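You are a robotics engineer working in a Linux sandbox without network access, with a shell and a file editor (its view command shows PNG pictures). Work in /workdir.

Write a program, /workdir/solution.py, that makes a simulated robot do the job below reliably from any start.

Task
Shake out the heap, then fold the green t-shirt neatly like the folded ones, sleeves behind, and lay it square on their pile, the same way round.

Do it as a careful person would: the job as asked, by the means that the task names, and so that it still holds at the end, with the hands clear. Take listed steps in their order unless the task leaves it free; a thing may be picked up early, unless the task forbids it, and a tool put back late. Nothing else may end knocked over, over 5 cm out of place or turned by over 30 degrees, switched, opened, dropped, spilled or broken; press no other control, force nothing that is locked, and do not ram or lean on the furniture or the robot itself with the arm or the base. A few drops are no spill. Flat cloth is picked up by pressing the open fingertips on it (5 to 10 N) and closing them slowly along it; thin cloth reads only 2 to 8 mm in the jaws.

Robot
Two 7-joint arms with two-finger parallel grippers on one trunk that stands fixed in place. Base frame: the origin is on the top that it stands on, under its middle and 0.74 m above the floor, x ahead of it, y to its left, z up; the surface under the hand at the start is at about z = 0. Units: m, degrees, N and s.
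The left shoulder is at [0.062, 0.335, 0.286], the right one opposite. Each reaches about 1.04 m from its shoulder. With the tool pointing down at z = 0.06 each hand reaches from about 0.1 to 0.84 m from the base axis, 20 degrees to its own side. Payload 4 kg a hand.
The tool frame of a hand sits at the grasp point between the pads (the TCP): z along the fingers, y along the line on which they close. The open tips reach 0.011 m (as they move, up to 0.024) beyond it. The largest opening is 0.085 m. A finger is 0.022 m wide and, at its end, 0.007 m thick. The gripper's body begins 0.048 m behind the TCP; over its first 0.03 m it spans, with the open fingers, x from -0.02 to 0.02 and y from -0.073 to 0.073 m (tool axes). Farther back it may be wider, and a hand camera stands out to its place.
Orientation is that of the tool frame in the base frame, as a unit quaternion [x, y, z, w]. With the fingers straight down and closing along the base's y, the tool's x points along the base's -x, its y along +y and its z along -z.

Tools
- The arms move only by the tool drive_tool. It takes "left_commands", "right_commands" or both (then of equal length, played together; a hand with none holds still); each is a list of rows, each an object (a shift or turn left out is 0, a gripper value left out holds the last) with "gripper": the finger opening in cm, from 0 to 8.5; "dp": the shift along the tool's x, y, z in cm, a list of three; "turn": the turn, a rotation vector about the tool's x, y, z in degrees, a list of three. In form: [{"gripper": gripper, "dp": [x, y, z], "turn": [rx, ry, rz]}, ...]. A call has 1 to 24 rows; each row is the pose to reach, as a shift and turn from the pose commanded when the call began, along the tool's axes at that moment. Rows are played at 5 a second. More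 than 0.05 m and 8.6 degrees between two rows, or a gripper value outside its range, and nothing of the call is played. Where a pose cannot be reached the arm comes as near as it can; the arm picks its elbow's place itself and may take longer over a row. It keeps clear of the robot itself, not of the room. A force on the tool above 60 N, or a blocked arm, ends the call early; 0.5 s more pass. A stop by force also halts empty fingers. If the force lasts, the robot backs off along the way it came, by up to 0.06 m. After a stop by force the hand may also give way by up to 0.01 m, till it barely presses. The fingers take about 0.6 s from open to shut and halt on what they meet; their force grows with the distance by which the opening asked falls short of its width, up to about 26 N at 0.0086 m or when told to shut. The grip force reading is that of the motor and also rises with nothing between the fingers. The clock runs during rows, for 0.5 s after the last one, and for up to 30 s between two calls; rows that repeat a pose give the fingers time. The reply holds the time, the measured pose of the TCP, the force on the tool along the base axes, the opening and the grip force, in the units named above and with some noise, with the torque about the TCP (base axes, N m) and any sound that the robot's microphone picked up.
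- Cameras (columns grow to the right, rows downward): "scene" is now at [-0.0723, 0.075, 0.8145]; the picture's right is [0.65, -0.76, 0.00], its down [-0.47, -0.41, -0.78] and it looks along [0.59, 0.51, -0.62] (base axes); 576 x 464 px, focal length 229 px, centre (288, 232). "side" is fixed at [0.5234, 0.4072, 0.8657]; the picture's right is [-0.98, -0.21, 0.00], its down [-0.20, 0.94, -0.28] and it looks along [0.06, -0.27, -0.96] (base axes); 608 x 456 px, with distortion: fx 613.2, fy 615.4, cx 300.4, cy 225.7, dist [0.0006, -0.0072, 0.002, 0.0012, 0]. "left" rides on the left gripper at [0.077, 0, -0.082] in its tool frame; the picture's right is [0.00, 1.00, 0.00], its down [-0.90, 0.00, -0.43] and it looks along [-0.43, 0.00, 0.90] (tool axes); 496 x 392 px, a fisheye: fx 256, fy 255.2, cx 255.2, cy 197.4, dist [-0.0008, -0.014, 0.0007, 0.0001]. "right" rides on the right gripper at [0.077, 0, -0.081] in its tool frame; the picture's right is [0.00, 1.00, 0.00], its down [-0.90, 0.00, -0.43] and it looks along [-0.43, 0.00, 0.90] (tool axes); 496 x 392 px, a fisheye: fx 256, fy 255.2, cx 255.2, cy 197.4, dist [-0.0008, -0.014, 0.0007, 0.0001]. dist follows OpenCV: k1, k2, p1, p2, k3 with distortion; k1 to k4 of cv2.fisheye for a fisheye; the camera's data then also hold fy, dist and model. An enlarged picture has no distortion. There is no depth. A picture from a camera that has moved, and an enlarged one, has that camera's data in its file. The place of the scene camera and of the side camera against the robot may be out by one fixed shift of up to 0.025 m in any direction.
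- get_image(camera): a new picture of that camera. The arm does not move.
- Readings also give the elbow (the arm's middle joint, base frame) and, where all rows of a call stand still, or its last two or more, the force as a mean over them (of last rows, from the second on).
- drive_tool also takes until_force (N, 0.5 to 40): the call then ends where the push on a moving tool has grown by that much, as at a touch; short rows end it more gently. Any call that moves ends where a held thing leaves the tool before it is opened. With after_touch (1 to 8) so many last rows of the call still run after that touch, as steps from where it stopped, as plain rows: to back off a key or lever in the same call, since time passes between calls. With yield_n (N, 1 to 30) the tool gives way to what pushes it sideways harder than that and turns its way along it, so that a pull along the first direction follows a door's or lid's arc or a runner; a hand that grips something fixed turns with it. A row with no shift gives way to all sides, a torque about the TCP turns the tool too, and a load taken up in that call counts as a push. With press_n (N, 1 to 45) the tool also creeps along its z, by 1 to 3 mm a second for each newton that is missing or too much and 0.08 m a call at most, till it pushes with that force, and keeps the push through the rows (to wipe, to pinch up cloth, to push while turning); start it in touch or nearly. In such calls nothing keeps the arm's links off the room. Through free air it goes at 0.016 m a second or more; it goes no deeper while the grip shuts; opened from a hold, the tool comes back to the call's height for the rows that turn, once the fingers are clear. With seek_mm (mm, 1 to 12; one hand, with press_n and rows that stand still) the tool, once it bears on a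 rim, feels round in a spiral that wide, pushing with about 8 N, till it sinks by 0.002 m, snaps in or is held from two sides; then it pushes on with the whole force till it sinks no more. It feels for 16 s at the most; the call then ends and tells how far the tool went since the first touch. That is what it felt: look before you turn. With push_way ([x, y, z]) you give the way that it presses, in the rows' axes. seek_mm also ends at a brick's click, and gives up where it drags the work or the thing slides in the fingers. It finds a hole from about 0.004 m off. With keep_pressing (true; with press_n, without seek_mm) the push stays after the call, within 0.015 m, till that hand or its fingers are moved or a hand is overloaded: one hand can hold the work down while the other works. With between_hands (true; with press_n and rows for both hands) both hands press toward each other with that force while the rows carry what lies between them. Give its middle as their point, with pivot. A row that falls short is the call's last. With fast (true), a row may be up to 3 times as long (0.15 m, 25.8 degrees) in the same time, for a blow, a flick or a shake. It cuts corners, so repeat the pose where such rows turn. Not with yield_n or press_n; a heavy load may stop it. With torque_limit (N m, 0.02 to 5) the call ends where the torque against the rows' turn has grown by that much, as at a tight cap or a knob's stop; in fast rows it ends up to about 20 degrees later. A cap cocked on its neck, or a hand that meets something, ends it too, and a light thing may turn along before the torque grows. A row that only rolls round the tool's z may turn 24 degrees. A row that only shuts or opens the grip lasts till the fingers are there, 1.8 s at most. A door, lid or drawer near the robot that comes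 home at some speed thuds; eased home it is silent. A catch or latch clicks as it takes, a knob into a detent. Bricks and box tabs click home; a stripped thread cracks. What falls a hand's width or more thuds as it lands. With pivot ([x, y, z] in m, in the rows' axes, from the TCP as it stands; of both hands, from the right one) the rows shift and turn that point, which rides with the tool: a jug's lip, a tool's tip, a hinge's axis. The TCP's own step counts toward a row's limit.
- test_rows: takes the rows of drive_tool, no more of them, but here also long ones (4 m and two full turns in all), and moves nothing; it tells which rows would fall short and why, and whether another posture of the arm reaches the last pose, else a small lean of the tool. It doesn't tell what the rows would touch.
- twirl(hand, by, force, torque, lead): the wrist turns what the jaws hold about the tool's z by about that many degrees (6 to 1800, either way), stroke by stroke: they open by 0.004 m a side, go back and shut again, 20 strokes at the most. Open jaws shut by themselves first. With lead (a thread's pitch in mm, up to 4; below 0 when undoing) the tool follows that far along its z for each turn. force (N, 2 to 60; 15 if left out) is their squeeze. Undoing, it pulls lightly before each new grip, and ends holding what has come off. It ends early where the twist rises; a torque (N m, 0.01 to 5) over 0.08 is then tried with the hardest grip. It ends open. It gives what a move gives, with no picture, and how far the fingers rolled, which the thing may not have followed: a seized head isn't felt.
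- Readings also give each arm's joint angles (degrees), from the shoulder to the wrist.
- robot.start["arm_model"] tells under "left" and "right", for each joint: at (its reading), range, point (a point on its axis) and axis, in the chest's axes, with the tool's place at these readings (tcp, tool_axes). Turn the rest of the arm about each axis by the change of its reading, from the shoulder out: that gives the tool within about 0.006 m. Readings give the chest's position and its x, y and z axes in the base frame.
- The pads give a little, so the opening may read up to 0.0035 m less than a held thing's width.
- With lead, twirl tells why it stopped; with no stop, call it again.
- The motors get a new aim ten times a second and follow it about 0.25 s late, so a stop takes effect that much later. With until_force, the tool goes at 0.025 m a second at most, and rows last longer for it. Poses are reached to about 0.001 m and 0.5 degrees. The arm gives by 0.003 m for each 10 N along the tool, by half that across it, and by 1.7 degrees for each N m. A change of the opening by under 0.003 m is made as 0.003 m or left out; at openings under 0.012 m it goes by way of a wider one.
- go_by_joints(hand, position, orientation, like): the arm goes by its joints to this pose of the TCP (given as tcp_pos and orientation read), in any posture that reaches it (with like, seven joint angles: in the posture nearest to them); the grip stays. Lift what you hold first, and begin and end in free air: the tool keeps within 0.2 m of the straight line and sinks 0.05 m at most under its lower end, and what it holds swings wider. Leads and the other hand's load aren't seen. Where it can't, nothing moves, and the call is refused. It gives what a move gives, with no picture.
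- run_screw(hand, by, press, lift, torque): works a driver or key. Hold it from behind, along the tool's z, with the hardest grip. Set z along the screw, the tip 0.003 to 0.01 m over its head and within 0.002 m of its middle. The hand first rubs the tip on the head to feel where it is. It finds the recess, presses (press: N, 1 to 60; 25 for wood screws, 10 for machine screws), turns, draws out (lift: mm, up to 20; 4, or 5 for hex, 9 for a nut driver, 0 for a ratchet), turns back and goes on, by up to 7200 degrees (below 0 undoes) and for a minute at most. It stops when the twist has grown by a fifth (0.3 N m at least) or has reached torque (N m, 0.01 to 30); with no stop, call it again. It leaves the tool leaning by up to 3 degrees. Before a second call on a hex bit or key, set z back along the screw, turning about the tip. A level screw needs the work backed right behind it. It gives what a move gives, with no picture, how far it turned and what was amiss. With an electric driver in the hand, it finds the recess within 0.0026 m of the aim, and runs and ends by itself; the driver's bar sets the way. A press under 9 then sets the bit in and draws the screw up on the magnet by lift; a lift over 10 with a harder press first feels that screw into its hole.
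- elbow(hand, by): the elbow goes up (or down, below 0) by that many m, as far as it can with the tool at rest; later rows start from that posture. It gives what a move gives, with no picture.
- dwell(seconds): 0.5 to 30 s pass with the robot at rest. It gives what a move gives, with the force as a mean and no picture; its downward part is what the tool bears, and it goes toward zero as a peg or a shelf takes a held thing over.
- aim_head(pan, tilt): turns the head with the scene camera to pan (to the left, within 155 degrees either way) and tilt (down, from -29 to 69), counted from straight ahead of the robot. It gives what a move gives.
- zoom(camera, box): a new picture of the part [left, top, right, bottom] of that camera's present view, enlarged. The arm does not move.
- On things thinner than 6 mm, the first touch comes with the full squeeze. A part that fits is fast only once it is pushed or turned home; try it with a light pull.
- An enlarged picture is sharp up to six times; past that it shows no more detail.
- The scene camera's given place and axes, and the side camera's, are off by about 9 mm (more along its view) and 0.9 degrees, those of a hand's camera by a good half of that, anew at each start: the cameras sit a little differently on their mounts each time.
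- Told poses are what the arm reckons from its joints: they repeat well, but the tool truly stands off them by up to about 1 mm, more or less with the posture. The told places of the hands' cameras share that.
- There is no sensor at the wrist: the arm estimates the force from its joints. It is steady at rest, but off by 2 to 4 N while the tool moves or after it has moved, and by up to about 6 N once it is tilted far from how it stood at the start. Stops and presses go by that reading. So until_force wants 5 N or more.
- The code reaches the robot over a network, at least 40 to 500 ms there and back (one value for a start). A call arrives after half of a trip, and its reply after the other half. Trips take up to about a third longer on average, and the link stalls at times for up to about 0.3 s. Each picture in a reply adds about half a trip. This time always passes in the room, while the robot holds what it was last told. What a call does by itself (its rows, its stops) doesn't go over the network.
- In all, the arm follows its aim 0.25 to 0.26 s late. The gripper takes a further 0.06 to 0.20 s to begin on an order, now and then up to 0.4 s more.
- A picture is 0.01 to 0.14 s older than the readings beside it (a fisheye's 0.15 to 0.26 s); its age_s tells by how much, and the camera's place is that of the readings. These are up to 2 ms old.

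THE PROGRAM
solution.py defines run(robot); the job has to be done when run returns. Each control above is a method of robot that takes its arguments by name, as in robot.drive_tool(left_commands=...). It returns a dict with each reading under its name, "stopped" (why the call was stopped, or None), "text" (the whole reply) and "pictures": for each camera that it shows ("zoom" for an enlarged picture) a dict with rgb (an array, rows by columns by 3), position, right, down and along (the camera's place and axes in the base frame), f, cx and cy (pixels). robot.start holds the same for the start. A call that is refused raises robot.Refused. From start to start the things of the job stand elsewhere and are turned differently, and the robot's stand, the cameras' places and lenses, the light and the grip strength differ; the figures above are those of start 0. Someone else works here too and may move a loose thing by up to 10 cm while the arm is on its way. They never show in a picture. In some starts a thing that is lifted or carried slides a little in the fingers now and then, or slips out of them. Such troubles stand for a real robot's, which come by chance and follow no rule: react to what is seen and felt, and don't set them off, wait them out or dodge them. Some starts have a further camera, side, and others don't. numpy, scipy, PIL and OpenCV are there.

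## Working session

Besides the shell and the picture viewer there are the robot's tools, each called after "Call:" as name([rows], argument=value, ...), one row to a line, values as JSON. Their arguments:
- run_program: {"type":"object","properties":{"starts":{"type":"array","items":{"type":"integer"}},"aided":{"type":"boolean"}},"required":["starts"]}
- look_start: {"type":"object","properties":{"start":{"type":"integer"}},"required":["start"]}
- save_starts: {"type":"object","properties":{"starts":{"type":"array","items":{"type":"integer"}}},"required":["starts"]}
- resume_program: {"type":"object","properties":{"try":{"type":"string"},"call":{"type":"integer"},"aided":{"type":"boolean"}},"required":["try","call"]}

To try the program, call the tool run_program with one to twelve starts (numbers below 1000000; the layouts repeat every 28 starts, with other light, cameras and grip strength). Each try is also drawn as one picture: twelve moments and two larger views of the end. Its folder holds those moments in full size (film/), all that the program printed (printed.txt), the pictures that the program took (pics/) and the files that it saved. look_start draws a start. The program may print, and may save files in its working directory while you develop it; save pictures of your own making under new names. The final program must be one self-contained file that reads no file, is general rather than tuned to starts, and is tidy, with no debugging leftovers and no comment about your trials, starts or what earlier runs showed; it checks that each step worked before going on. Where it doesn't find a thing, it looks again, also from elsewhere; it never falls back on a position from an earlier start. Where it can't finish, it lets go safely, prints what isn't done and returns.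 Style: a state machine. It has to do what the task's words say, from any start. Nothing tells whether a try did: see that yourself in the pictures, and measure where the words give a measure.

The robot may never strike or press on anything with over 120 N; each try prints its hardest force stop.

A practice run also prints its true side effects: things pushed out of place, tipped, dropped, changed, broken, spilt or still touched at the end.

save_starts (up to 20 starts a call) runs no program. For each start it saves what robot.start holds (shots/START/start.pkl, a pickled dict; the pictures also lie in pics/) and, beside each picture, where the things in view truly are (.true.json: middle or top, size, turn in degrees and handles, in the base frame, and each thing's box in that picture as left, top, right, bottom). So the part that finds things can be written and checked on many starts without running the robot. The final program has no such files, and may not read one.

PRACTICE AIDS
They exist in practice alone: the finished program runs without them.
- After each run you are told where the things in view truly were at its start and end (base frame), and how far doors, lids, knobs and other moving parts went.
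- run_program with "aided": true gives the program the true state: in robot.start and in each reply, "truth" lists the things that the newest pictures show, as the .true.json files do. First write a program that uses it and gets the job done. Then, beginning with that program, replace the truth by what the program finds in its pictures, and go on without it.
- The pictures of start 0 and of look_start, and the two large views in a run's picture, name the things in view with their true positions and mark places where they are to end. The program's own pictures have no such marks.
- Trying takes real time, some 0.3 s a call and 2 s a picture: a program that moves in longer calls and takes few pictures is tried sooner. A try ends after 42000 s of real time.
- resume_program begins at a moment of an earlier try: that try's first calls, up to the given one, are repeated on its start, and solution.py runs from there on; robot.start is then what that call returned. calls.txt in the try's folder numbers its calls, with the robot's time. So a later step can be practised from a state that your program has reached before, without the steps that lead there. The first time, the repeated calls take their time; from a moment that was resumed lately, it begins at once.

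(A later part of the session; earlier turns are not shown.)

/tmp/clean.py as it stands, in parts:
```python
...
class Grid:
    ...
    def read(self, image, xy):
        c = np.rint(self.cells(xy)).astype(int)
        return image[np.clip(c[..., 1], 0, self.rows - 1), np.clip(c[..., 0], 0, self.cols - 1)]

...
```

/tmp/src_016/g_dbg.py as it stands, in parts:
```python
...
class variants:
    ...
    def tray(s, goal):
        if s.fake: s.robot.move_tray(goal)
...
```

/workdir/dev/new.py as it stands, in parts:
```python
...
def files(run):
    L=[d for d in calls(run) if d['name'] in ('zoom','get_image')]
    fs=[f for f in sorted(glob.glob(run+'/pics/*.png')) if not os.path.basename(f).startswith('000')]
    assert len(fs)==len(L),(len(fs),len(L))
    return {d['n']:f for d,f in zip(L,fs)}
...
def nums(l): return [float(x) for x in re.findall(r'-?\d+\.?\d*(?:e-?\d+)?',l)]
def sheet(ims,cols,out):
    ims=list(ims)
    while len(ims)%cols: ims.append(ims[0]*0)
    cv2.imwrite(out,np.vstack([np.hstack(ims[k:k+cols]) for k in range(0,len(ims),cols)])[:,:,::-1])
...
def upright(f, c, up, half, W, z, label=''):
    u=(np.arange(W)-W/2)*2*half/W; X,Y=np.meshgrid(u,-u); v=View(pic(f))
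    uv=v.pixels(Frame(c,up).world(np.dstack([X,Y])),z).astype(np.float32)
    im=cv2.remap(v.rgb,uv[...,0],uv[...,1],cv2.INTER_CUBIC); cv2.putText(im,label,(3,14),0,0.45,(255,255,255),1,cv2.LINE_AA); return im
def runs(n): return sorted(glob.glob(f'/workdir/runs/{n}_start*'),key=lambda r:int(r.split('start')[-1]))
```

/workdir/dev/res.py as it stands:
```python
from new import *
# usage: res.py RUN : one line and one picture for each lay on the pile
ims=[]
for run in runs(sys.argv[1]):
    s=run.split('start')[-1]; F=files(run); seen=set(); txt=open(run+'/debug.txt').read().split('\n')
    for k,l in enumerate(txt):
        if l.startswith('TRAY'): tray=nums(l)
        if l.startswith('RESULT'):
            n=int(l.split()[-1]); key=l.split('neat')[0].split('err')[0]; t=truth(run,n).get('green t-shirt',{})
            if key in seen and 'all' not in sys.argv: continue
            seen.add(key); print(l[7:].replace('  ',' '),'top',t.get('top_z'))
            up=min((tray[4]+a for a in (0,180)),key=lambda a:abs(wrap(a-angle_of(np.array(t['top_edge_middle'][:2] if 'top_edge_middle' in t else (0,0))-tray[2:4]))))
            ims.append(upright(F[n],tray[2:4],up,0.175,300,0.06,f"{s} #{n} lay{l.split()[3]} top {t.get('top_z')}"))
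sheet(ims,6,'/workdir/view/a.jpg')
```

```bash
cd /workdir; for b in 014 015 016; do echo $b; grep -h "RESULT" runs/${b}_*/debug.txt | grep "lay 1" | python3 -c "
import sys,re,numpy as np
R=[];seen=set()
for l in sys.stdin:
    v=[float(x) for x in re.findall(r'-?\d+\.?\d*(?:e-?\d+)?',l)]
    if v[0] in seen: continue
    seen.add(v[0]); R.append(v[2:12])
R=np.array(R); np.set_printoptions(precision=4,suppress=True,linewidth=160)
print(' n',len(R),'ex ey turn w l stray neck mark bx by'); print(' med',np.median(R,0)); print(' sd ',R.std(0)); print(' min',R.min(0)); print(' max',R.max(0))
"; done; cat src/b_cloth.py | sed -n 1,260p
```

```text
014
 n 10 ex ey turn w l stray neck mark bx by
 med [-0.003   0.002   1.4655  0.191   0.2445  0.0065  0.007   3.5115  0.0095  0.016 ]
 sd  [0.0037 0.0025 1.6567 0.0096 0.005  0.0033 0.0039 0.4855 0.0043 0.0034]
 min [-0.009 -0.001 -2.618  0.176  0.239  0.003  0.001  2.399  0.006  0.008]
 max [0.003 0.007 3.446 0.206 0.255 0.013 0.012 4.165 0.02  0.02 ]
015
 n 10 ex ey turn w l stray neck mark bx by
 med [-0.001   0.005  -0.557   0.1895  0.2445  0.006   0.0105  3.4935  0.0085  0.016 ]
 sd  [0.0037 0.0032 2.9095 0.0102 0.0075 0.002  0.0054 0.542  0.0076 0.0064]
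 min [-0.009 -0.002 -3.145  0.169  0.232  0.004  0.003  2.243  0.005  0.006]
 max [0.003 0.009 7.985 0.201 0.252 0.009 0.017 4.115 0.032 0.027]
016
 n 12 ex ey turn w l stray neck mark bx by
 med [-0.003  -0.0055  2.0455  0.1825  0.219   0.0075  0.009   1.0725  0.012   0.013 ]
 sd  [0.0037 0.0039 1.7362 0.0079 0.0025 0.0032 0.0041 0.2111 0.0057 0.0069]
 min [-0.012 -0.016 -0.005  0.173  0.215  0.003  0.004  0.764  0.003  0.008]
 max [ 0.001 -0.002  5.733  0.197  0.222  0.013  0.019  1.524  0.024  0.033]
from a_vis import *  #CUT
# ---------------------------------------------------------------- The things on the table

BODY_WIDTH = 0.322
PILE_SIZE, PILE_TOP = (0.188, 0.228), 0.048
TRAY_SIZE, TRAY_TOP = (0.25, 0.30), 0.014
TABLE_WIDTH = 0.8
HEM_LINE = trace(mirrored([(0, 0), (BODY_WIDTH / 2, 0.004), (BODY_WIDTH / 2 - 0.004, 0.2)]))
HEM_CORNERS = trace(mirrored([(0, 0), (BODY_WIDTH / 2 - 0.003, 0.004), (BODY_WIDTH / 2 - 0.004, 0.09)]))
NECK_LINE = trace(mirrored([(0, -0.011), (0.03, -0.008), (0.052, 0), (0.064, -0.014), (0.09, -0.025)]), 0.004)
PILE_LINE = trace(mirrored([(0, -0.113), (0.084, -0.108), (0.091, 0.02), (0.09, 0.089), (0.064, 0.098),
                            (0.051, 0.111), (0.03, 0.102), (0, 0.099)]), 0.005)


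class Outline:
    """The silhouette of one thing, seen from above."""

    def __init__(self, view, grid, z, mask, seen):
        self.view, self.grid, self.z = view, grid, z
        self.points = grid.world(rim_of(mask))
        mask = grid.fill(self.points) if len(self.points) else np.zeros_like(mask)
        self.field = cv2.GaussianBlur(grid.depth(mask).astype(np.float32), (0, 0), 1.0)
        self.area = mask.sum() * grid.res ** 2
        self.centre = grid.xy[mask > 0].mean(0) if self.area else grid.xy.mean((0, 1))
        inside = cv2.erode(seen.astype(np.uint8), np.ones((5, 5)), borderValue=0)
        self.whole = self.area > 0.008 and (grid.read(inside, self.points) == 0).sum() < 8

    @classmethod
    def of_shirt(cls, view, centre, z):
        grid = Grid.around(centre, 0.44, 0.002)
        rgb, seen = view.top_down(grid.xy, z)
        return cls(view, grid, z, opened(green_mask(rgb, 0.6) & seen, 3), seen)

    def depth(self, xy):
        cells = self.grid.cells(xy)
        return map_coordinates(self.field, [cells[..., 1], cells[..., 0]], order=1, mode='nearest')

    def match(self, frame, line, slack):
        """The share of a line that runs along the outline."""
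        return float(np.mean(np.exp(-0.5 * (self.depth(frame.world(line)) / slack) ** 2)))

    def settle(self, frame, line, slack):
        """Move the frame till the line lies on the outline."""
        def moved(p):
            return frame.moved(p[0], p[1], p[2] * 300)
        return moved(least_squares(lambda p: self.depth(moved(p).world(line)), np.zeros(3),
                                   loss='cauchy', f_scale=slack, x_scale=0.01, max_nfev=30).x)

    def seek(self, line, foot, slack):
        """The frame in which the line fits best; `foot` is the y at which its lower edge runs."""
        smooth = gaussian_filter1d(self.points, 12, axis=0, mode='wrap')
        along = angle_of(np.roll(smooth, -1, 0) - np.roll(smooth, 1, 0))
        frames = [Frame(p, a - 90).moved(0, -foot) for p, a in zip(self.points[::4], along[::4])]
        frames.sort(key=lambda f: -self.match(f, line, 2 * slack))
        return max((self.settle(f, line, slack) for f in frames[:16]), key=lambda f: self.match(f, line, slack))

    def ends(self, frame, axis, sign, steps):
        """Where the outline ends along one axis of the frame, at these values of the other."""
        local = frame.local(self.points)
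        near = np.abs(local[:, 1 - axis] - np.asarray(steps)[:, None]) < 0.003
        return sign * np.where(near, sign * local[:, axis], -0.5).max(1)

    def side(self, frame, sign, low, high):
        return float(np.median(self.ends(frame, 0, sign, np.linspace(low, high, 9))))

    def foot(self, frame, x, half=0.006):
        return float(np.median(self.ends(frame, 1, -1, np.linspace(x - half, x + half, 9))))

    def centred(self, frame, low, high):
        """The frame moved onto the middle line between the two sides."""
        steps = np.linspace(low, high, 15)
        slope, shift = np.polyfit(steps, (self.ends(frame, 0, -1, steps) + self.ends(frame, 0, 1, steps)) / 2, 1)
        return frame.moved(shift, 0, -math.degrees(math.atan(slope)))

    def tips(self):
        """Pairs of far-apart corners that stick out, the best first; a corner is (point, inward direction)."""
        points = self.points[::2]
        ring = 0.035 * unit(np.arange(0, 360, 10))
        inside = self.depth(points[:, None] + ring) > 0
        sharp, inward = 1 - inside.mean(1), angle_of((inside[..., None] * ring).sum(1))
        picks = []
        for k in np.argsort(-sharp - 0.3 * norm(points - self.centre)):
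            if (sharp[k] > 0.56 or len(picks) < 3) and all(norm(points[k] - points[j]) > 0.04 for j in picks):
                picks.append(k)
        pairs = sorted(itertools.combinations(picks, 2),
                       key=lambda p: -norm(points[p[0]] - points[p[1]]) - 0.3 * (sharp[p[0]] + sharp[p[1]]))
        return [[(points[k], inward[k]) for k in pair] for pair in pairs]

    def neck(self, frame):
        """The frame of the neck at the far end of this frame's y axis, and how well it fits."""
        top = np.median(self.ends(frame, 1, 1, np.linspace(-0.06, 0.06, 25)))
        necks = [self.settle(frame.moved(x, top + 0.008), NECK_LINE, 0.003) for x in np.linspace(-0.04, 0.04, 5)]
        neck = max(necks, key=lambda f: self.match(f, NECK_LINE, 0.003) - 8 * max(abs(frame.local(f.origin)[0]) - 0.03, 0))
        return neck, self.match(neck, NECK_LINE, 0.005)

    def still_at(self, view, place):
        """Whether a new picture shows the cloth round this place where it was."""
        xy = Grid.around(place, 0.04, 0.002).xy
        rgb, seen = view.top_down(xy, self.z)
        depth = self.depth(xy)
        wrong = seen & ((green_mask(rgb) & (depth < -0.02)) | (warm_mask(rgb) & (depth > 0.015)))
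        log('still', wrong.mean(), seen.mean())  #DBG
        return wrong.mean() < 0.12


class Shirt:
    """What an outline tells of the unfolded shirt: its hem and, if it lies open, its neck and which face is up."""

    def __init__(self, outline):
        hems = []
        for line in (HEM_CORNERS, HEM_CORNERS * [0.9, 1]):
            hem = outline.seek(line, 0.0, 0.008)
            width = outline.side(hem, 1, 0.015, 0.04) - outline.side(hem, -1, 0.015, 0.04)
            hems.append((outline.match(hem, line, 0.01) * (0.27 < width < 0.35), width, hem))
        corner_fit, width, self.hem = max(hems, key=lambda h: h[0])
        hem_fit = outline.match(self.hem, HEM_LINE, 0.01)
        neck, neck_fit = outline.neck(self.hem)
        self.axis = Frame(self.hem.origin, angle_of(neck.origin - self.hem.origin))
        self.length = norm(neck.origin - self.hem.origin)
        skew = abs(wrap(self.axis.up - self.hem.up))
        self.shows_hem = corner_fit > 0.85 and outline.area > 0.06
        self.lies_open = self.shows_hem and width > 0.287 and self.length > 0.385 and neck_fit > 0.7 and skew < 8
        chest = self.length - np.arange(0.04, 0.2, 0.005)
        sleeves = min((side * outline.ends(self.axis, 0, side, chest)).max() for side in (-1, 1))
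        self.smooth = self.lies_open and hem_fit > 0.85 and self.length > 0.41 and skew < 4 and sleeves > BODY_WIDTH / 2 + 0.011
        self.face_up = collar_mark(outline, neck) > 0.57 if self.lies_open else None
        log('SHIRT corners', corner_fit, 'hem', hem_fit, 'width', width, 'neck', neck_fit, 'len', self.length, 'skew', skew, 'sleeves', sleeves, 'mark', collar_mark(outline, neck), 'at', self.axis.origin, self.axis.up)  #DBG


def collar_mark(outline, neck, least_depth=0.043):
    """How plainly both deep arcs of a front neckband show below the neck, against the cloth's grain."""
    local = Grid((-0.09, -0.1), (0.09, 0.0), 0.001)
    grey = np.log(outline.view.top_down(neck.world(local.xy), outline.z)[0].astype(np.float32).sum(2) + 20)
    dark = cv2.GaussianBlur(grey, (0, 0), 4.0) - cv2.GaussianBlur(grey, (0, 0), 1.0)
    dark = np.clip(dark / (1.48 * np.median(np.abs(dark[:60])) + 1e-4), -3, 3)
    arc, deep = unit(np.linspace(198, 342, 60)), np.arange(least_depth, 0.0661, 0.001)[:, None, None]
    best = 0.0
    for shift, wide in itertools.product(np.arange(-0.012, 0.0121, 0.002), np.arange(0.036, 0.0521, 0.002)):
        inner = arc * np.dstack([np.full_like(deep, wide), deep]) + [shift, 0]
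        best = max(best, np.minimum(*[local.read(dark, line).mean(1) for line in (inner, inner + 0.0135 * arc)]).max())
    return float(best)


class Pack:
    """What an outline tells of the folded shirt, whose collar points roughly in the direction `up`."""

    def __init__(self, outline, up):
        frame = outline.centred(outline.centred(Frame(outline.centre, up), -0.06, 0.05), -0.08, 0.06)
        self.fold = frame.moved(0, outline.foot(frame, 0.0, 0.06))
        local = self.fold.local(outline.points)
        self.width = outline.side(frame, 1, -0.08, 0.06) - outline.side(frame, -1, -0.08, 0.06)
        self.length = local[:, 1].max()
        self.middle = self.fold.moved(0, self.length / 2)
        self.stray = max(np.abs(local[:, 0]).max() - self.width / 2, -local[:, 1].min())
        self.misfit = max(abs(self.width - PILE_SIZE[0]), abs(self.length - PILE_SIZE[1]))
        self.neck = outline.neck(self.fold)[0]
        self.off_middle = abs(self.fold.local(self.neck.origin)[0])
        log('PACK', self.fold.origin, self.fold.up, 'size', self.width, self.length, 'stray', self.stray, 'neck', self.fold.local(self.neck.origin)[0])  #DBG


def find_tray(view):
    """The best dark frame round something lighter: its score and, roughly, its axes."""
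    rgb, seen = view.top_down(ROOM.xy, TRAY_TOP)
    shade = yellowness(rgb) + 0.3 * log_colour(rgb).mean(-1)
    shade = np.where(seen, shade, np.median(shade[seen])).astype(np.float32)
    kernel, (a, b) = Grid.around((0, 0), 0.21, ROOM.res), np.array(TRAY_SIZE) / 2 - 0.012

    def mean(up, centre, size):
        patch = kernel.fill(turned(rectangle(size) + centre, up - 90)).astype(np.float32)
        return cv2.filter2D(shade, -1, patch / patch.sum())

    found = []
    for up in range(0, 180, 6):
        sides = [mean(up, (s * a, 0), (0.01, 2 * b)) for s in (-1, 1)] + [mean(up, (0, s * b), (2 * a, 0.01)) for s in (-1, 1)]
        score = mean(up, (0, 0), (0.15, 0.19)) - 0.5 * (np.max(sides, 0) + np.mean(sides, 0))
        score[~seen | (norm(ROOM.xy) > 1.0) | (norm(ROOM.xy) < 0.25)] = -1
        found.append((float(score.max()), Frame(ROOM.xy.reshape(-1, 2)[score.argmax()], up)))
    return max(found, key=lambda f: f[0])


def fit_rim(view, frame):
    """The share of the tray's rim, where no green cloth hides it, that shows as a step from dark to light; and its axes."""
    grid = Grid.around(frame.origin, 0.26, 0.001)
    rgb, seen = view.top_down(grid.xy, TRAY_TOP - 0.002)
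    light, bare = log_colour(rgb, 1.5).mean(-1), grid.depth(seen & ~green_mask(rgb, 2.0)) > 0.004
    rim = trace(rectangle(TRAY_SIZE), 0.008)
    rim = rim[np.abs(rim / TRAY_SIZE).min(1) < 0.4]
    outward = np.trunc(rim / TRAY_SIZE * 2.01)

    def steps(f, scale):
        outer, inner = f.world(scale * rim + 0.003 * outward), f.world(scale * rim - 0.003 * outward)
        return (grid.read(light, outer) - grid.read(light, inner)) * grid.read(bare, outer)

    for count, step in ((6, 0.003), (4, 0.001)):
        near = np.arange(-count, count + 1) * step
        frame, scale = max(((frame.moved(x, y, 400 * t), scale) for x, y, t in itertools.product(near, near, near)
                            for scale in (1.0, 0.98, 1.02)), key=lambda f: np.clip(steps(*f), 0, 0.7).mean())
    return float((steps(frame, scale) > 0.15).mean() / max(grid.read(bare, frame.world(rim + 0.003 * outward)).mean(), 0.7)), frame


def fit_tray(view, expected):
    """The fit and the exact axes of the tray: near where it is expected or, failing that, anywhere."""
    near = fit_rim(view, expected)
    return near if near[0] > 0.85 else max(near, fit_rim(view, find_tray(view)[1]), key=lambda f: f[0] + 0.1 * (f is near))


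def find_pile(view, centre):
    """How well the outline of the pile's top shirt fits, and its axes, y toward the collar."""
    grid, z = Grid.around(centre, 0.2, 0.002), PILE_TOP - 0.008
    rgb, seen = view.top_down(grid.xy, z)
    tint = np.where(green_mask(rgb), 0, yellowness(rgb))
    middle = np.median(tint[norm(grid.xy - centre) < 0.05])
    found = [(0.0, None)]
    for share in (0.8, 0.65, 0.5, 0.35):
        for blob in blobs(opened((tint > share * middle) & seen, 3)):
            outline = Outline(view, grid, z, blob, seen)
            if 0.028 < outline.area < 0.048:
                line = PILE_LINE * math.sqrt(outline.area / cv2.contourArea(np.float32(PILE_LINE)))
                frame = outline.seek(line, line[:, 1].min(), 0.003)
                found.append((outline.match(frame, line, 0.004), frame))
    return max(found, key=lambda f: f[0])


def find_table(views, known, along):
    """How plainly the straight edges of the table show round the robot's foot and the known points, and its outline."""
    local, found = Grid((0, -0.7), (1.1, 0.7), 0.005), []
    x, y, width = local.xy[0, :, 0], local.xy[:, 0, 1], round(TABLE_WIDTH / local.res)
    ahead = along + 90 * round(wrap(angle_of(np.mean(known, 0)) - along) / 90)
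    for deg in np.arange(ahead - 14, ahead + 14.1, 1.0):
        steps = np.zeros((3, local.rows, local.cols))
        for view in views:
            rgb, seen = view.top_down(turned(local.xy, deg))
            tint, light, warm = yellowness(rgb), log_colour(rgb).mean(-1), warm_mask(rgb) & seen
            for step, (by, axis) in zip(steps, ((2, 0), (-2, 0), (2, 1))):
                paler, darker = (np.roll(a, by, axis) - np.roll(a, -by, axis) for a in (tint, light))
                edge = np.clip(paler / 0.06, -1, 1) + 0.5 * np.minimum(np.abs(darker) / 0.15, 1)
                step += edge * np.roll(warm, by, axis) * np.roll(seen, -by, axis) * (1.0 if view.fisheye else 0.2)
        inner = turned([(0, 0), *known], -deg)
        left, right = (gaussian_filter1d(step[:, x < 0.65].sum(1), 1.5) for step in steps[:2])
        sides = (left[width:] + right[:-width]) * (y[width:] > inner[:, 1].max()) * (y[:-width] < inner[:, 1].min())
        k = sides.argmax()
        front = gaussian_filter1d(steps[2, k:k + width].sum(0), 1.5) * (np.abs(x - inner[:, 0].max() - 0.15) < 0.15)
        found.append((sides[k] + front.max(), deg, x[front.argmax()], y[k + width], y[k]))
    (score, deg, far, left, right), cut = max(found), 0.07
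    log('EDGES', *max(found))  #DBG
    return score, turned([(-0.3, left), (far - cut, left), (far, left - cut), (far, right + cut), (far - cut, right), (-0.3, right)], deg)


def find_green(views):
    """Where the largest green patch within reach lies, roughly; None if there is none."""
    found = []
    for view in views:
        rgb, seen = view.top_down(ROOM.xy, 0.03)
        near = (norm(ROOM.xy) < 1.0) & (ROOM.xy[..., 0] > -0.1)
        for blob in blobs(green_mask(rgb, 0.5) & seen & near)[:1]:
            if blob.sum() * ROOM.res ** 2 > 0.006:
                found.append(ROOM.xy[blob].mean(0))
    return min(found, key=lambda p: norm(np.array(found) - p).sum()) if found else None
```

```bash
cd /workdir; ls -d /tmp/src_*; diff <(grep -v '#DBG' /tmp/src_015/f_job.py) <(grep -v '#DBG' src/f_job.py) | cut -c1-170 | head -80; for b in 015 016; do echo $b; for f in runs/${b}_*/debug.txt; do awk '/STATE fold_hem/{p=1} p&&/^PACK/{print; p=0}' $f | sed 's/.*size//' | cut -c1-14; done | tr '\n' ';'; echo; done
```

```text
/tmp/src_013
/tmp/src_014
/tmp/src_015
/tmp/src_016
5c5
< HEM_SPAN, STRIP_WIDTH, FOLD_HALF, PINCH_DRAG, PACK_BITE = 0.3, 0.18, 0.085, 0.016, 0.036
---
> HEM_SPAN, STRIP_WIDTH, FOLD_HALF, PINCH_DRAG, PACK_BITE, PACK_GROWTH = 0.3, 0.18, 0.085, 0.016, 0.036, 0.01
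25c25,26
<         self.held_at, self.folded, self.turned_over, self.well_placed, self.setbacks = [], set(), False, False, 0
---
>         self.held_at, self.folded, self.setbacks = [], set(), 0
>         self.by_hem = self.well_placed = self.turned_over = False
139c140,143
<         self.table = find_table(views, [self.tray.origin, self.where], self.tray.up)
---
>         score, table = find_table(views, [*self.tray.world(0.95 * rectangle(TRAY_SIZE)), self.where], self.tray.up)
>         if score < 150:
>             raise Failed('the edges of the table are not in sight')
>         self.table = table
174,175d177
<         if self.bench.on_pile(self.where) or self.setbacks % 3 == 2:
<             return self.fetch
178c180,183
<         if not (self.held_at and shirt.shows_hem) or self.round['in vain'] > 1:
---
>         self.by_hem = bool(self.held_at) and shirt.shows_hem and self.round['in vain'] < 2
>         if self.bench.on_pile(self.where) or self.setbacks % 3 == 2:
>             return self.fetch
>         if not self.by_hem:
196,197c201,202
<         """Drag the shirt to where both hands reach it: by one tip or, from the pile, by one side."""
<         bites, pile = list(self.tip_bites().values()), self.pile()
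---
>         """Drag the shirt to where both hands reach it: by a corner of its hem, by a tip or, from the pile, by one side."""
>         bites, pile = list((self.spreading_bites() if self.by_hem else self.tip_bites()).values()), self.pile()
219c224,225
<         carry = Carry(self.hands, bites, self.outline, end, -1, min(0.3, norm(bites['left'].at - bites['right'].at) + 0.1), hang)
---
>         span = min(0.3, norm(bites['left'].at - bites['right'].at) + (0.0 if self.held_at else 0.1))
>         carry = Carry(self.hands, bites, self.outline, end, -1, span, hang)
235a242,244
>     def spreading_bites(self):
>         return self.corner_bites(self.shirt.hem, 0.014, 0.024)
> 
241c250
<         corners = self.corner_bites(self.shirt.hem, 0.014, 0.024)
---
>         corners = self.spreading_bites()
325c334,335
<         uneven = abs(np.median(widths) - STRIP_WIDTH) > 0.022 or np.abs(widths - STRIP_WIDTH).max() > 0.04
---
>         off_middle = abs(self.axis.local(axis.world((0, length)))[0])
>         uneven = abs(np.median(widths) - STRIP_WIDTH) > 0.022 or np.abs(widths - STRIP_WIDTH).max() > 0.04 or off_middle > 0.022
331c341
<         corners = self.corner_bites(self.axis, 0.015, 0.032, thick=0.003)
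---
>         corners = self.corner_bites(self.axis, 0.018, 0.032, thick=0.003)
337c347
<         line = axis.world((0, length - PILE_SIZE[1]))
---
>         line = axis.world((0, length - PILE_SIZE[1] + PACK_GROWTH))
354c364
<         untidy = max(pack.misfit, pack.off_middle) > 0.028 or pack.width > PILE_SIZE[0] + 0.02 or pack.stray > 0.016
---
>         untidy = pack.misfit > 0.032 or max(pack.width - PILE_SIZE[0], pack.length - PILE_SIZE[1], pack.stray) > 0.018
384c394
<             return self.pile().moved(*aim_off).moved(0, tab - 0.005 - self.pack.length / 2)
---
>             return self.pile().moved(*aim_off).moved(0, tab - 0.008 - self.pack.length / 2)
405c415
<         face_up = collar_mark(self.outline, pack.neck, 0.034) > 1.9
---
>         face_up = collar_mark(self.outline, pack.neck, 0.034) > 0.7
015
 0.175 0.227 s; 0.179 0.231 s; 0.18 0.227 st; 0.179 0.229 s; 0.179 0.236 s; 0.186 0.236 s; 0.188 0.224 s; 0.182 0.233 s; 0.187 0.217 s; 0.172 0.221 s; 0.177 0.221 s; 0.193 0.234 s;
016
 0.17 0.21 str; 0.172 0.223 s; 0.189 0.221 s; 0.176 0.206 s; 0.179 0.219 s; 0.172 0.217 s; 0.171 0.215 s; 0.179 0.216 s; 0.188 0.223 s; 0.181 0.219 s; 0.181 0.216 s; 0.181 0.218 s;
```

```bash
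cd /workdir; cat dev/new.py; cat dev/show.py; cat > dev/big.py <<'EOF'
from new import *
# usage: big.py RUN starts... : large upright picture of the last lay
ims=[]
for run in runs(sys.argv[1]):
    s=run.split('start')[-1]
    if len(sys.argv)>2 and s not in sys.argv[2:]: continue
    F=files(run); txt=open(run+'/debug.txt').read().split('\n'); im=None
    for l in txt:
        if l.startswith('TRAY'): tray=nums(l)
        if l.startswith('RESULT'):
            n=int(l.split()[-1]); im=upright(F[n],tray[2:4],tray[4],0.15,560,0.06,f"{s} #{n}")
    if im is not None: ims.append(im)
sheet(ims,3,'/workdir/view/a.jpg')
EOF
python3 dev/big.py 016 145 151 154 166 159 162
```

```text
"""Helpers for runs made by the src/ program."""
import sys; sys.path.insert(0,'/workdir/src')
import json, glob, os, re, numpy as np, cv2
import a_vis; a_vis.log = lambda *a: None
from f_job import *
def calls(run): return [json.loads(l) for l in open(run+'/log.jsonl')]
def files(run):
    L=[d for d in calls(run) if d['name'] in ('zoom','get_image')]
    fs=[f for f in sorted(glob.glob(run+'/pics/*.png')) if not os.path.basename(f).startswith('000')]
    assert len(fs)==len(L),(len(fs),len(L))
    return {d['n']:f for d,f in zip(L,fs)}
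def pic(f):
    j=json.load(open(f[:-4]+'.json')); j['rgb']=cv2.imread(f)[:,:,::-1].copy(); return j
def truth(run,n):
    out={}
    for d in calls(run)[:n]:
        t=d['rep'].get('truth'); t=t.get('things') if isinstance(t,dict) else t
        out.update({x['name']:x for x in t or []})
    return out
def nums(l): return [float(x) for x in re.findall(r'-?\d+\.?\d*(?:e-?\d+)?',l)]
def sheet(ims,cols,out):
    ims=list(ims)
    while len(ims)%cols: ims.append(ims[0]*0)
    cv2.imwrite(out,np.vstack([np.hstack(ims[k:k+cols]) for k in range(0,len(ims),cols)])[:,:,::-1])
def looks(run, key='LOOK'):
    F=files(run)
    return [(tag,int(n),F[int(n)]) for tag,n in re.findall(rf'^{key} (.*?) call (\d+)',open(run+'/debug.txt').read(),re.M)]
def tile(f,W,label,crop=True):
    im=cv2.imread(f)[:,:,::-1].copy()
    if crop:
        b=blobs(green_mask(im))
        if b:
            ys,xs=np.nonzero(b[0]); h=int(max(np.ptp(xs),np.ptp(ys))*0.5*1.12+22); cx,cy=(xs.min()+xs.max())//2,(ys.min()+ys.max())//2
            im=cv2.copyMakeBorder(im,400,400,400,400,cv2.BORDER_CONSTANT)[400+cy-h:400+cy+h,400+cx-h:400+cx+h]
    k=W/max(im.shape[:2]); im=cv2.resize(im,None,fx=k,fy=k,interpolation=cv2.INTER_AREA if k<1 else cv2.INTER_CUBIC)[:W,:W]
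    im=cv2.copyMakeBorder(im,0,W-im.shape[0],0,W-im.shape[1],cv2.BORDER_CONSTANT)
    cv2.putText(im,label,(3,14),0,0.5,(0,0,255),2); return im
def upright(f, c, up, half, W, z, label=''):
    u=(np.arange(W)-W/2)*2*half/W; X,Y=np.meshgrid(u,-u); v=View(pic(f))
    uv=v.pixels(Frame(c,up).world(np.dstack([X,Y])),z).astype(np.float32)
    im=cv2.remap(v.rgb,uv[...,0],uv[...,1],cv2.INTER_CUBIC); cv2.putText(im,label,(3,14),0,0.45,(255,255,255),1,cv2.LINE_AA); return im
def runs(n): return sorted(glob.glob(f'/workdir/runs/{n}_start*'),key=lambda r:int(r.split('start')[-1]))
from new import *
# usage: show.py RUN_DIR call call ...
run='/workdir/runs/'+sys.argv[1]; F=files(run)
sheet([tile(F[int(n)],480,n,crop=False) for n in sys.argv[2:]],min(3,len(sys.argv)-2),'/workdir/view/a.jpg')
```

View /workdir/view/a.jpg

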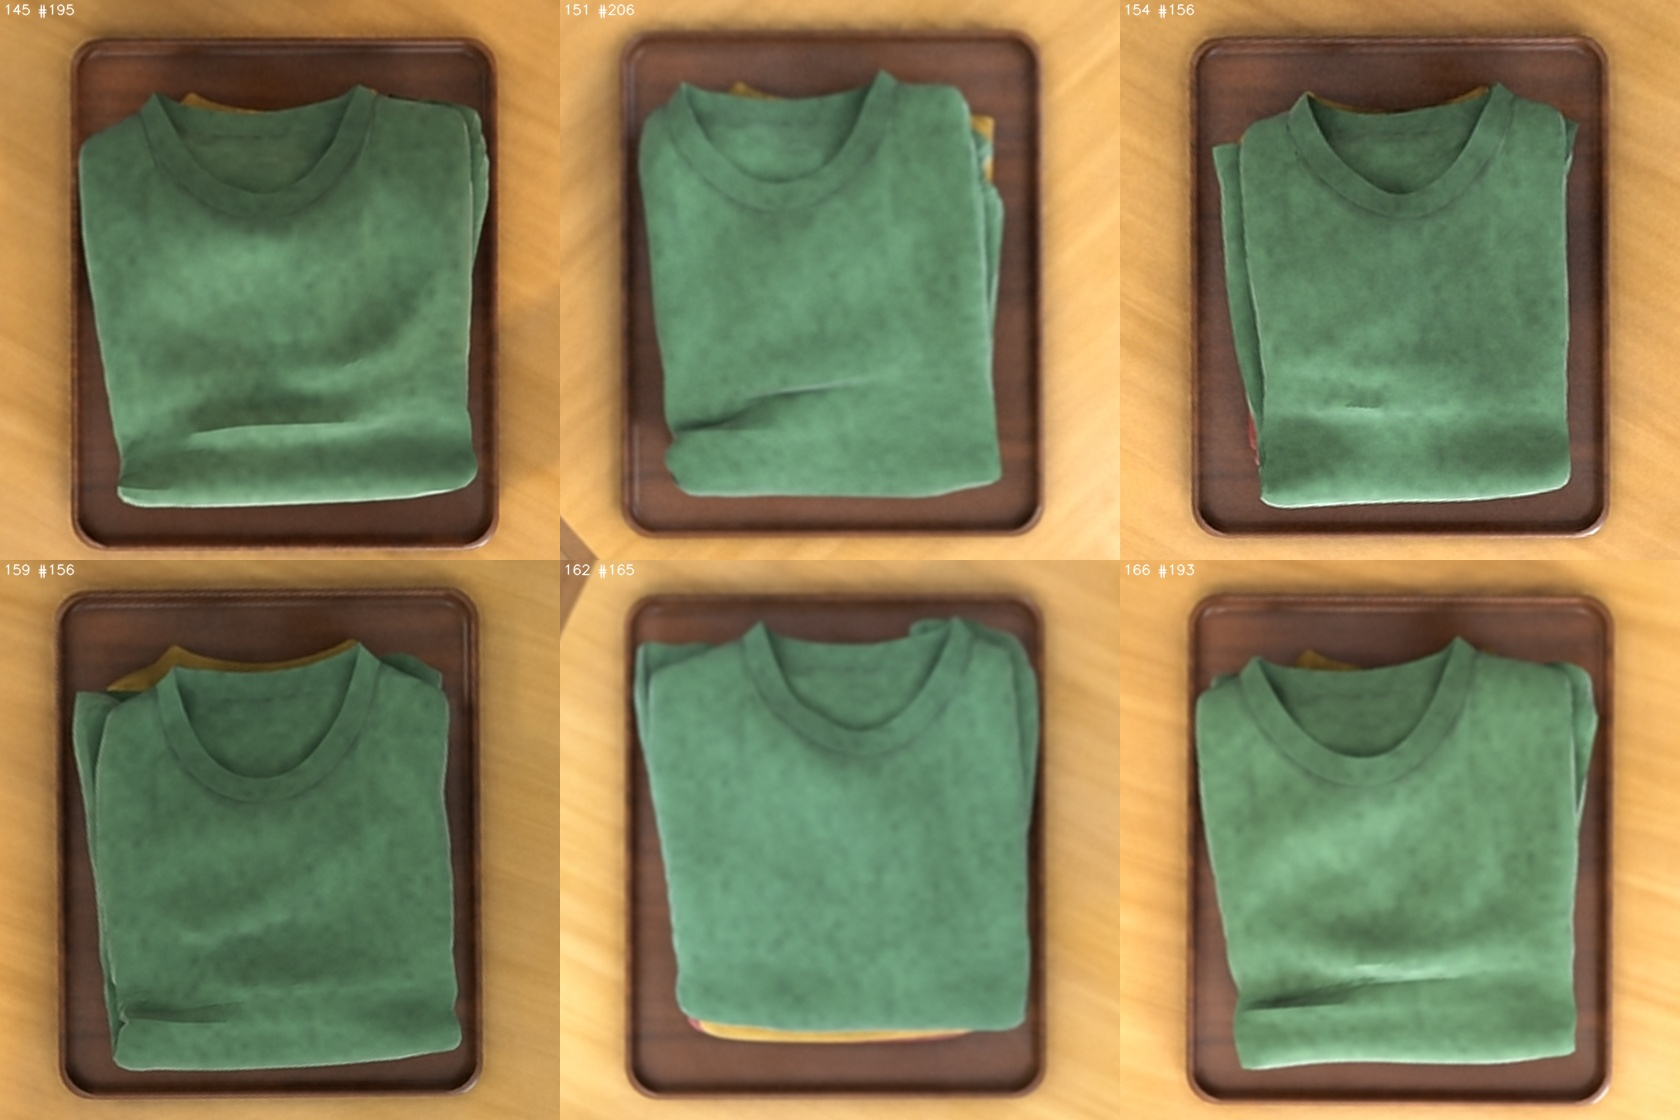

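```bash
cd /workdir; python3 dev/res.py 015 | cut -c1-110; diff <(grep -v '#DBG' /tmp/src_015/e_hands.py) <(grep -v '#DBG' src/e_hands.py) | cut -c1-170
```

```text
114 lay 1 err [-0.009 -0.002 7.985] size 0.169 0.25 stray 0.008 neck 0.011 mark 2.692 beyond [0.032 0.027] sha
114 lay 2 err [-0.004 0.006 2.429] size 0.18 0.248 stray 0.009 neck 0.013 mark 2.926 beyond [0.012 0.02 ] shap
115 lay 1 err [0.003 0.005 0.936] size 0.189 0.246 stray 0.009 neck 0.015 mark 4.115 beyond [0.006 0.016] shap
118 lay 1 err [-0.001 0.009 -2.138] size 0.197 0.243 stray 0.005 neck 0.017 mark 3.45 beyond [0.01 0.021] shap
119 lay 1 err [-0.006 0.005 -0.384] size 0.186 0.252 stray 0.004 neck 0.003 mark 3.209 beyond [0.007 0.018] sh
121 lay 1 err [ 0.002 0.006 -0.062] size 0.194 0.249 stray 0.004 neck 0.01 mark 3.09 beyond [0.005 0.016] shap
124 lay 1 err [ 0.003 0.002 -0.837] size 0.19 0.232 stray 0.004 neck 0.017 mark 2.243 beyond [0.005 0.006] sha
124 lay 2 err [-0.004 0.001 5.936] size 0.18 0.248 stray 0.007 neck 0.017 mark 2.632 beyond [0.018 0.021] shap
125 lay 1 err [ 0.001 0.005 -3.145] size 0.199 0.239 stray 0.007 neck 0.016 mark 4.02 beyond [0.012 0.016] sha
128 lay 1 err [-0.002 0.002 -0.73 ] size 0.173 0.233 stray 0.004 neck 0.003 mark 3.564 beyond [0.011 0.006] sh
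130 lay 1 err [-0.001 0.007 0.925] size 0.182 0.232 stray 0.009 neck 0.006 mark 3.537 beyond [0.006 0.011] sha
133 lay 1 err [-0.002 0.009 -1.834] size 0.201 0.249 stray 0.007 neck 0.006 mark 3.608 beyond [0.011 0.022] sh
3a4,6
> HOLDS = 0.0008
> 
> 
46c49
<             if all(self.rig.pose(h)[2] < p[2] + 0.012 for h, p in low.items()):
---
>             if all(self.rig.pose(h)[2] < p[2] + 0.014 for h, p in low.items()):
51c54
<         """Press the open fingertips on the cloth and close them along it."""
---
>         """Take the cloth at the bites; a hand that comes up empty tries once more, opened wider."""
55c58
<         low = {h: pose(b.at, b.floor + 0.006 + b.thick + 0.0002 * norm(leans[h]), headings[h], leans[h], b.opening) for h, b in bites.items()}
---
>         low = {h: pose(b.at, b.floor + 0.004 + b.thick + 0.0002 * norm(leans[h]), headings[h], leans[h], b.opening) for h, b in bites.items()}
58a62,71
>         self.press_and_close(low, 7)
>         empty = {h: shifted(p, grip=p[6] + 0.012) for h, p in low.items() if rig.opening(h) < HOLDS}
>         if empty:
>             rig.move({h: [shifted(p, z=0.015), shifted(p, z=0.015, grip=p[6])] for h, p in empty.items()}, 0.1)
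>             self.press_and_close(empty, 9)
>         self.check_hold()
> 
>     def press_and_close(self, low, force):
>         """Press the open fingertips on the cloth, allowing for the offset in the force reading, and close them along it."""
>         rig = self.rig
60,61c73,75
<         self.taken = {h: rig.pose(h) for h in bites}
<         stopped = rig.play({h: [p] * 3 + [shifted(p, grip=0.0)] for h, p in self.taken.items()}, press_n=7)
---
>         self.taken.update({h: rig.pose(h) for h in low})
>         offset = np.clip(max(rig.last[h + '_force'][2] for h in low), 0, 3)
>         stopped = rig.play({h: [self.taken[h]] * 6 + [shifted(self.taken[h], grip=0.0)] for h in low}, press_n=float(force + offset))
64d77
<         self.check_hold()
68c81
<             if self.rig.opening(hand) < 0.001:
---
>             if self.rig.opening(hand) < HOLDS:
```

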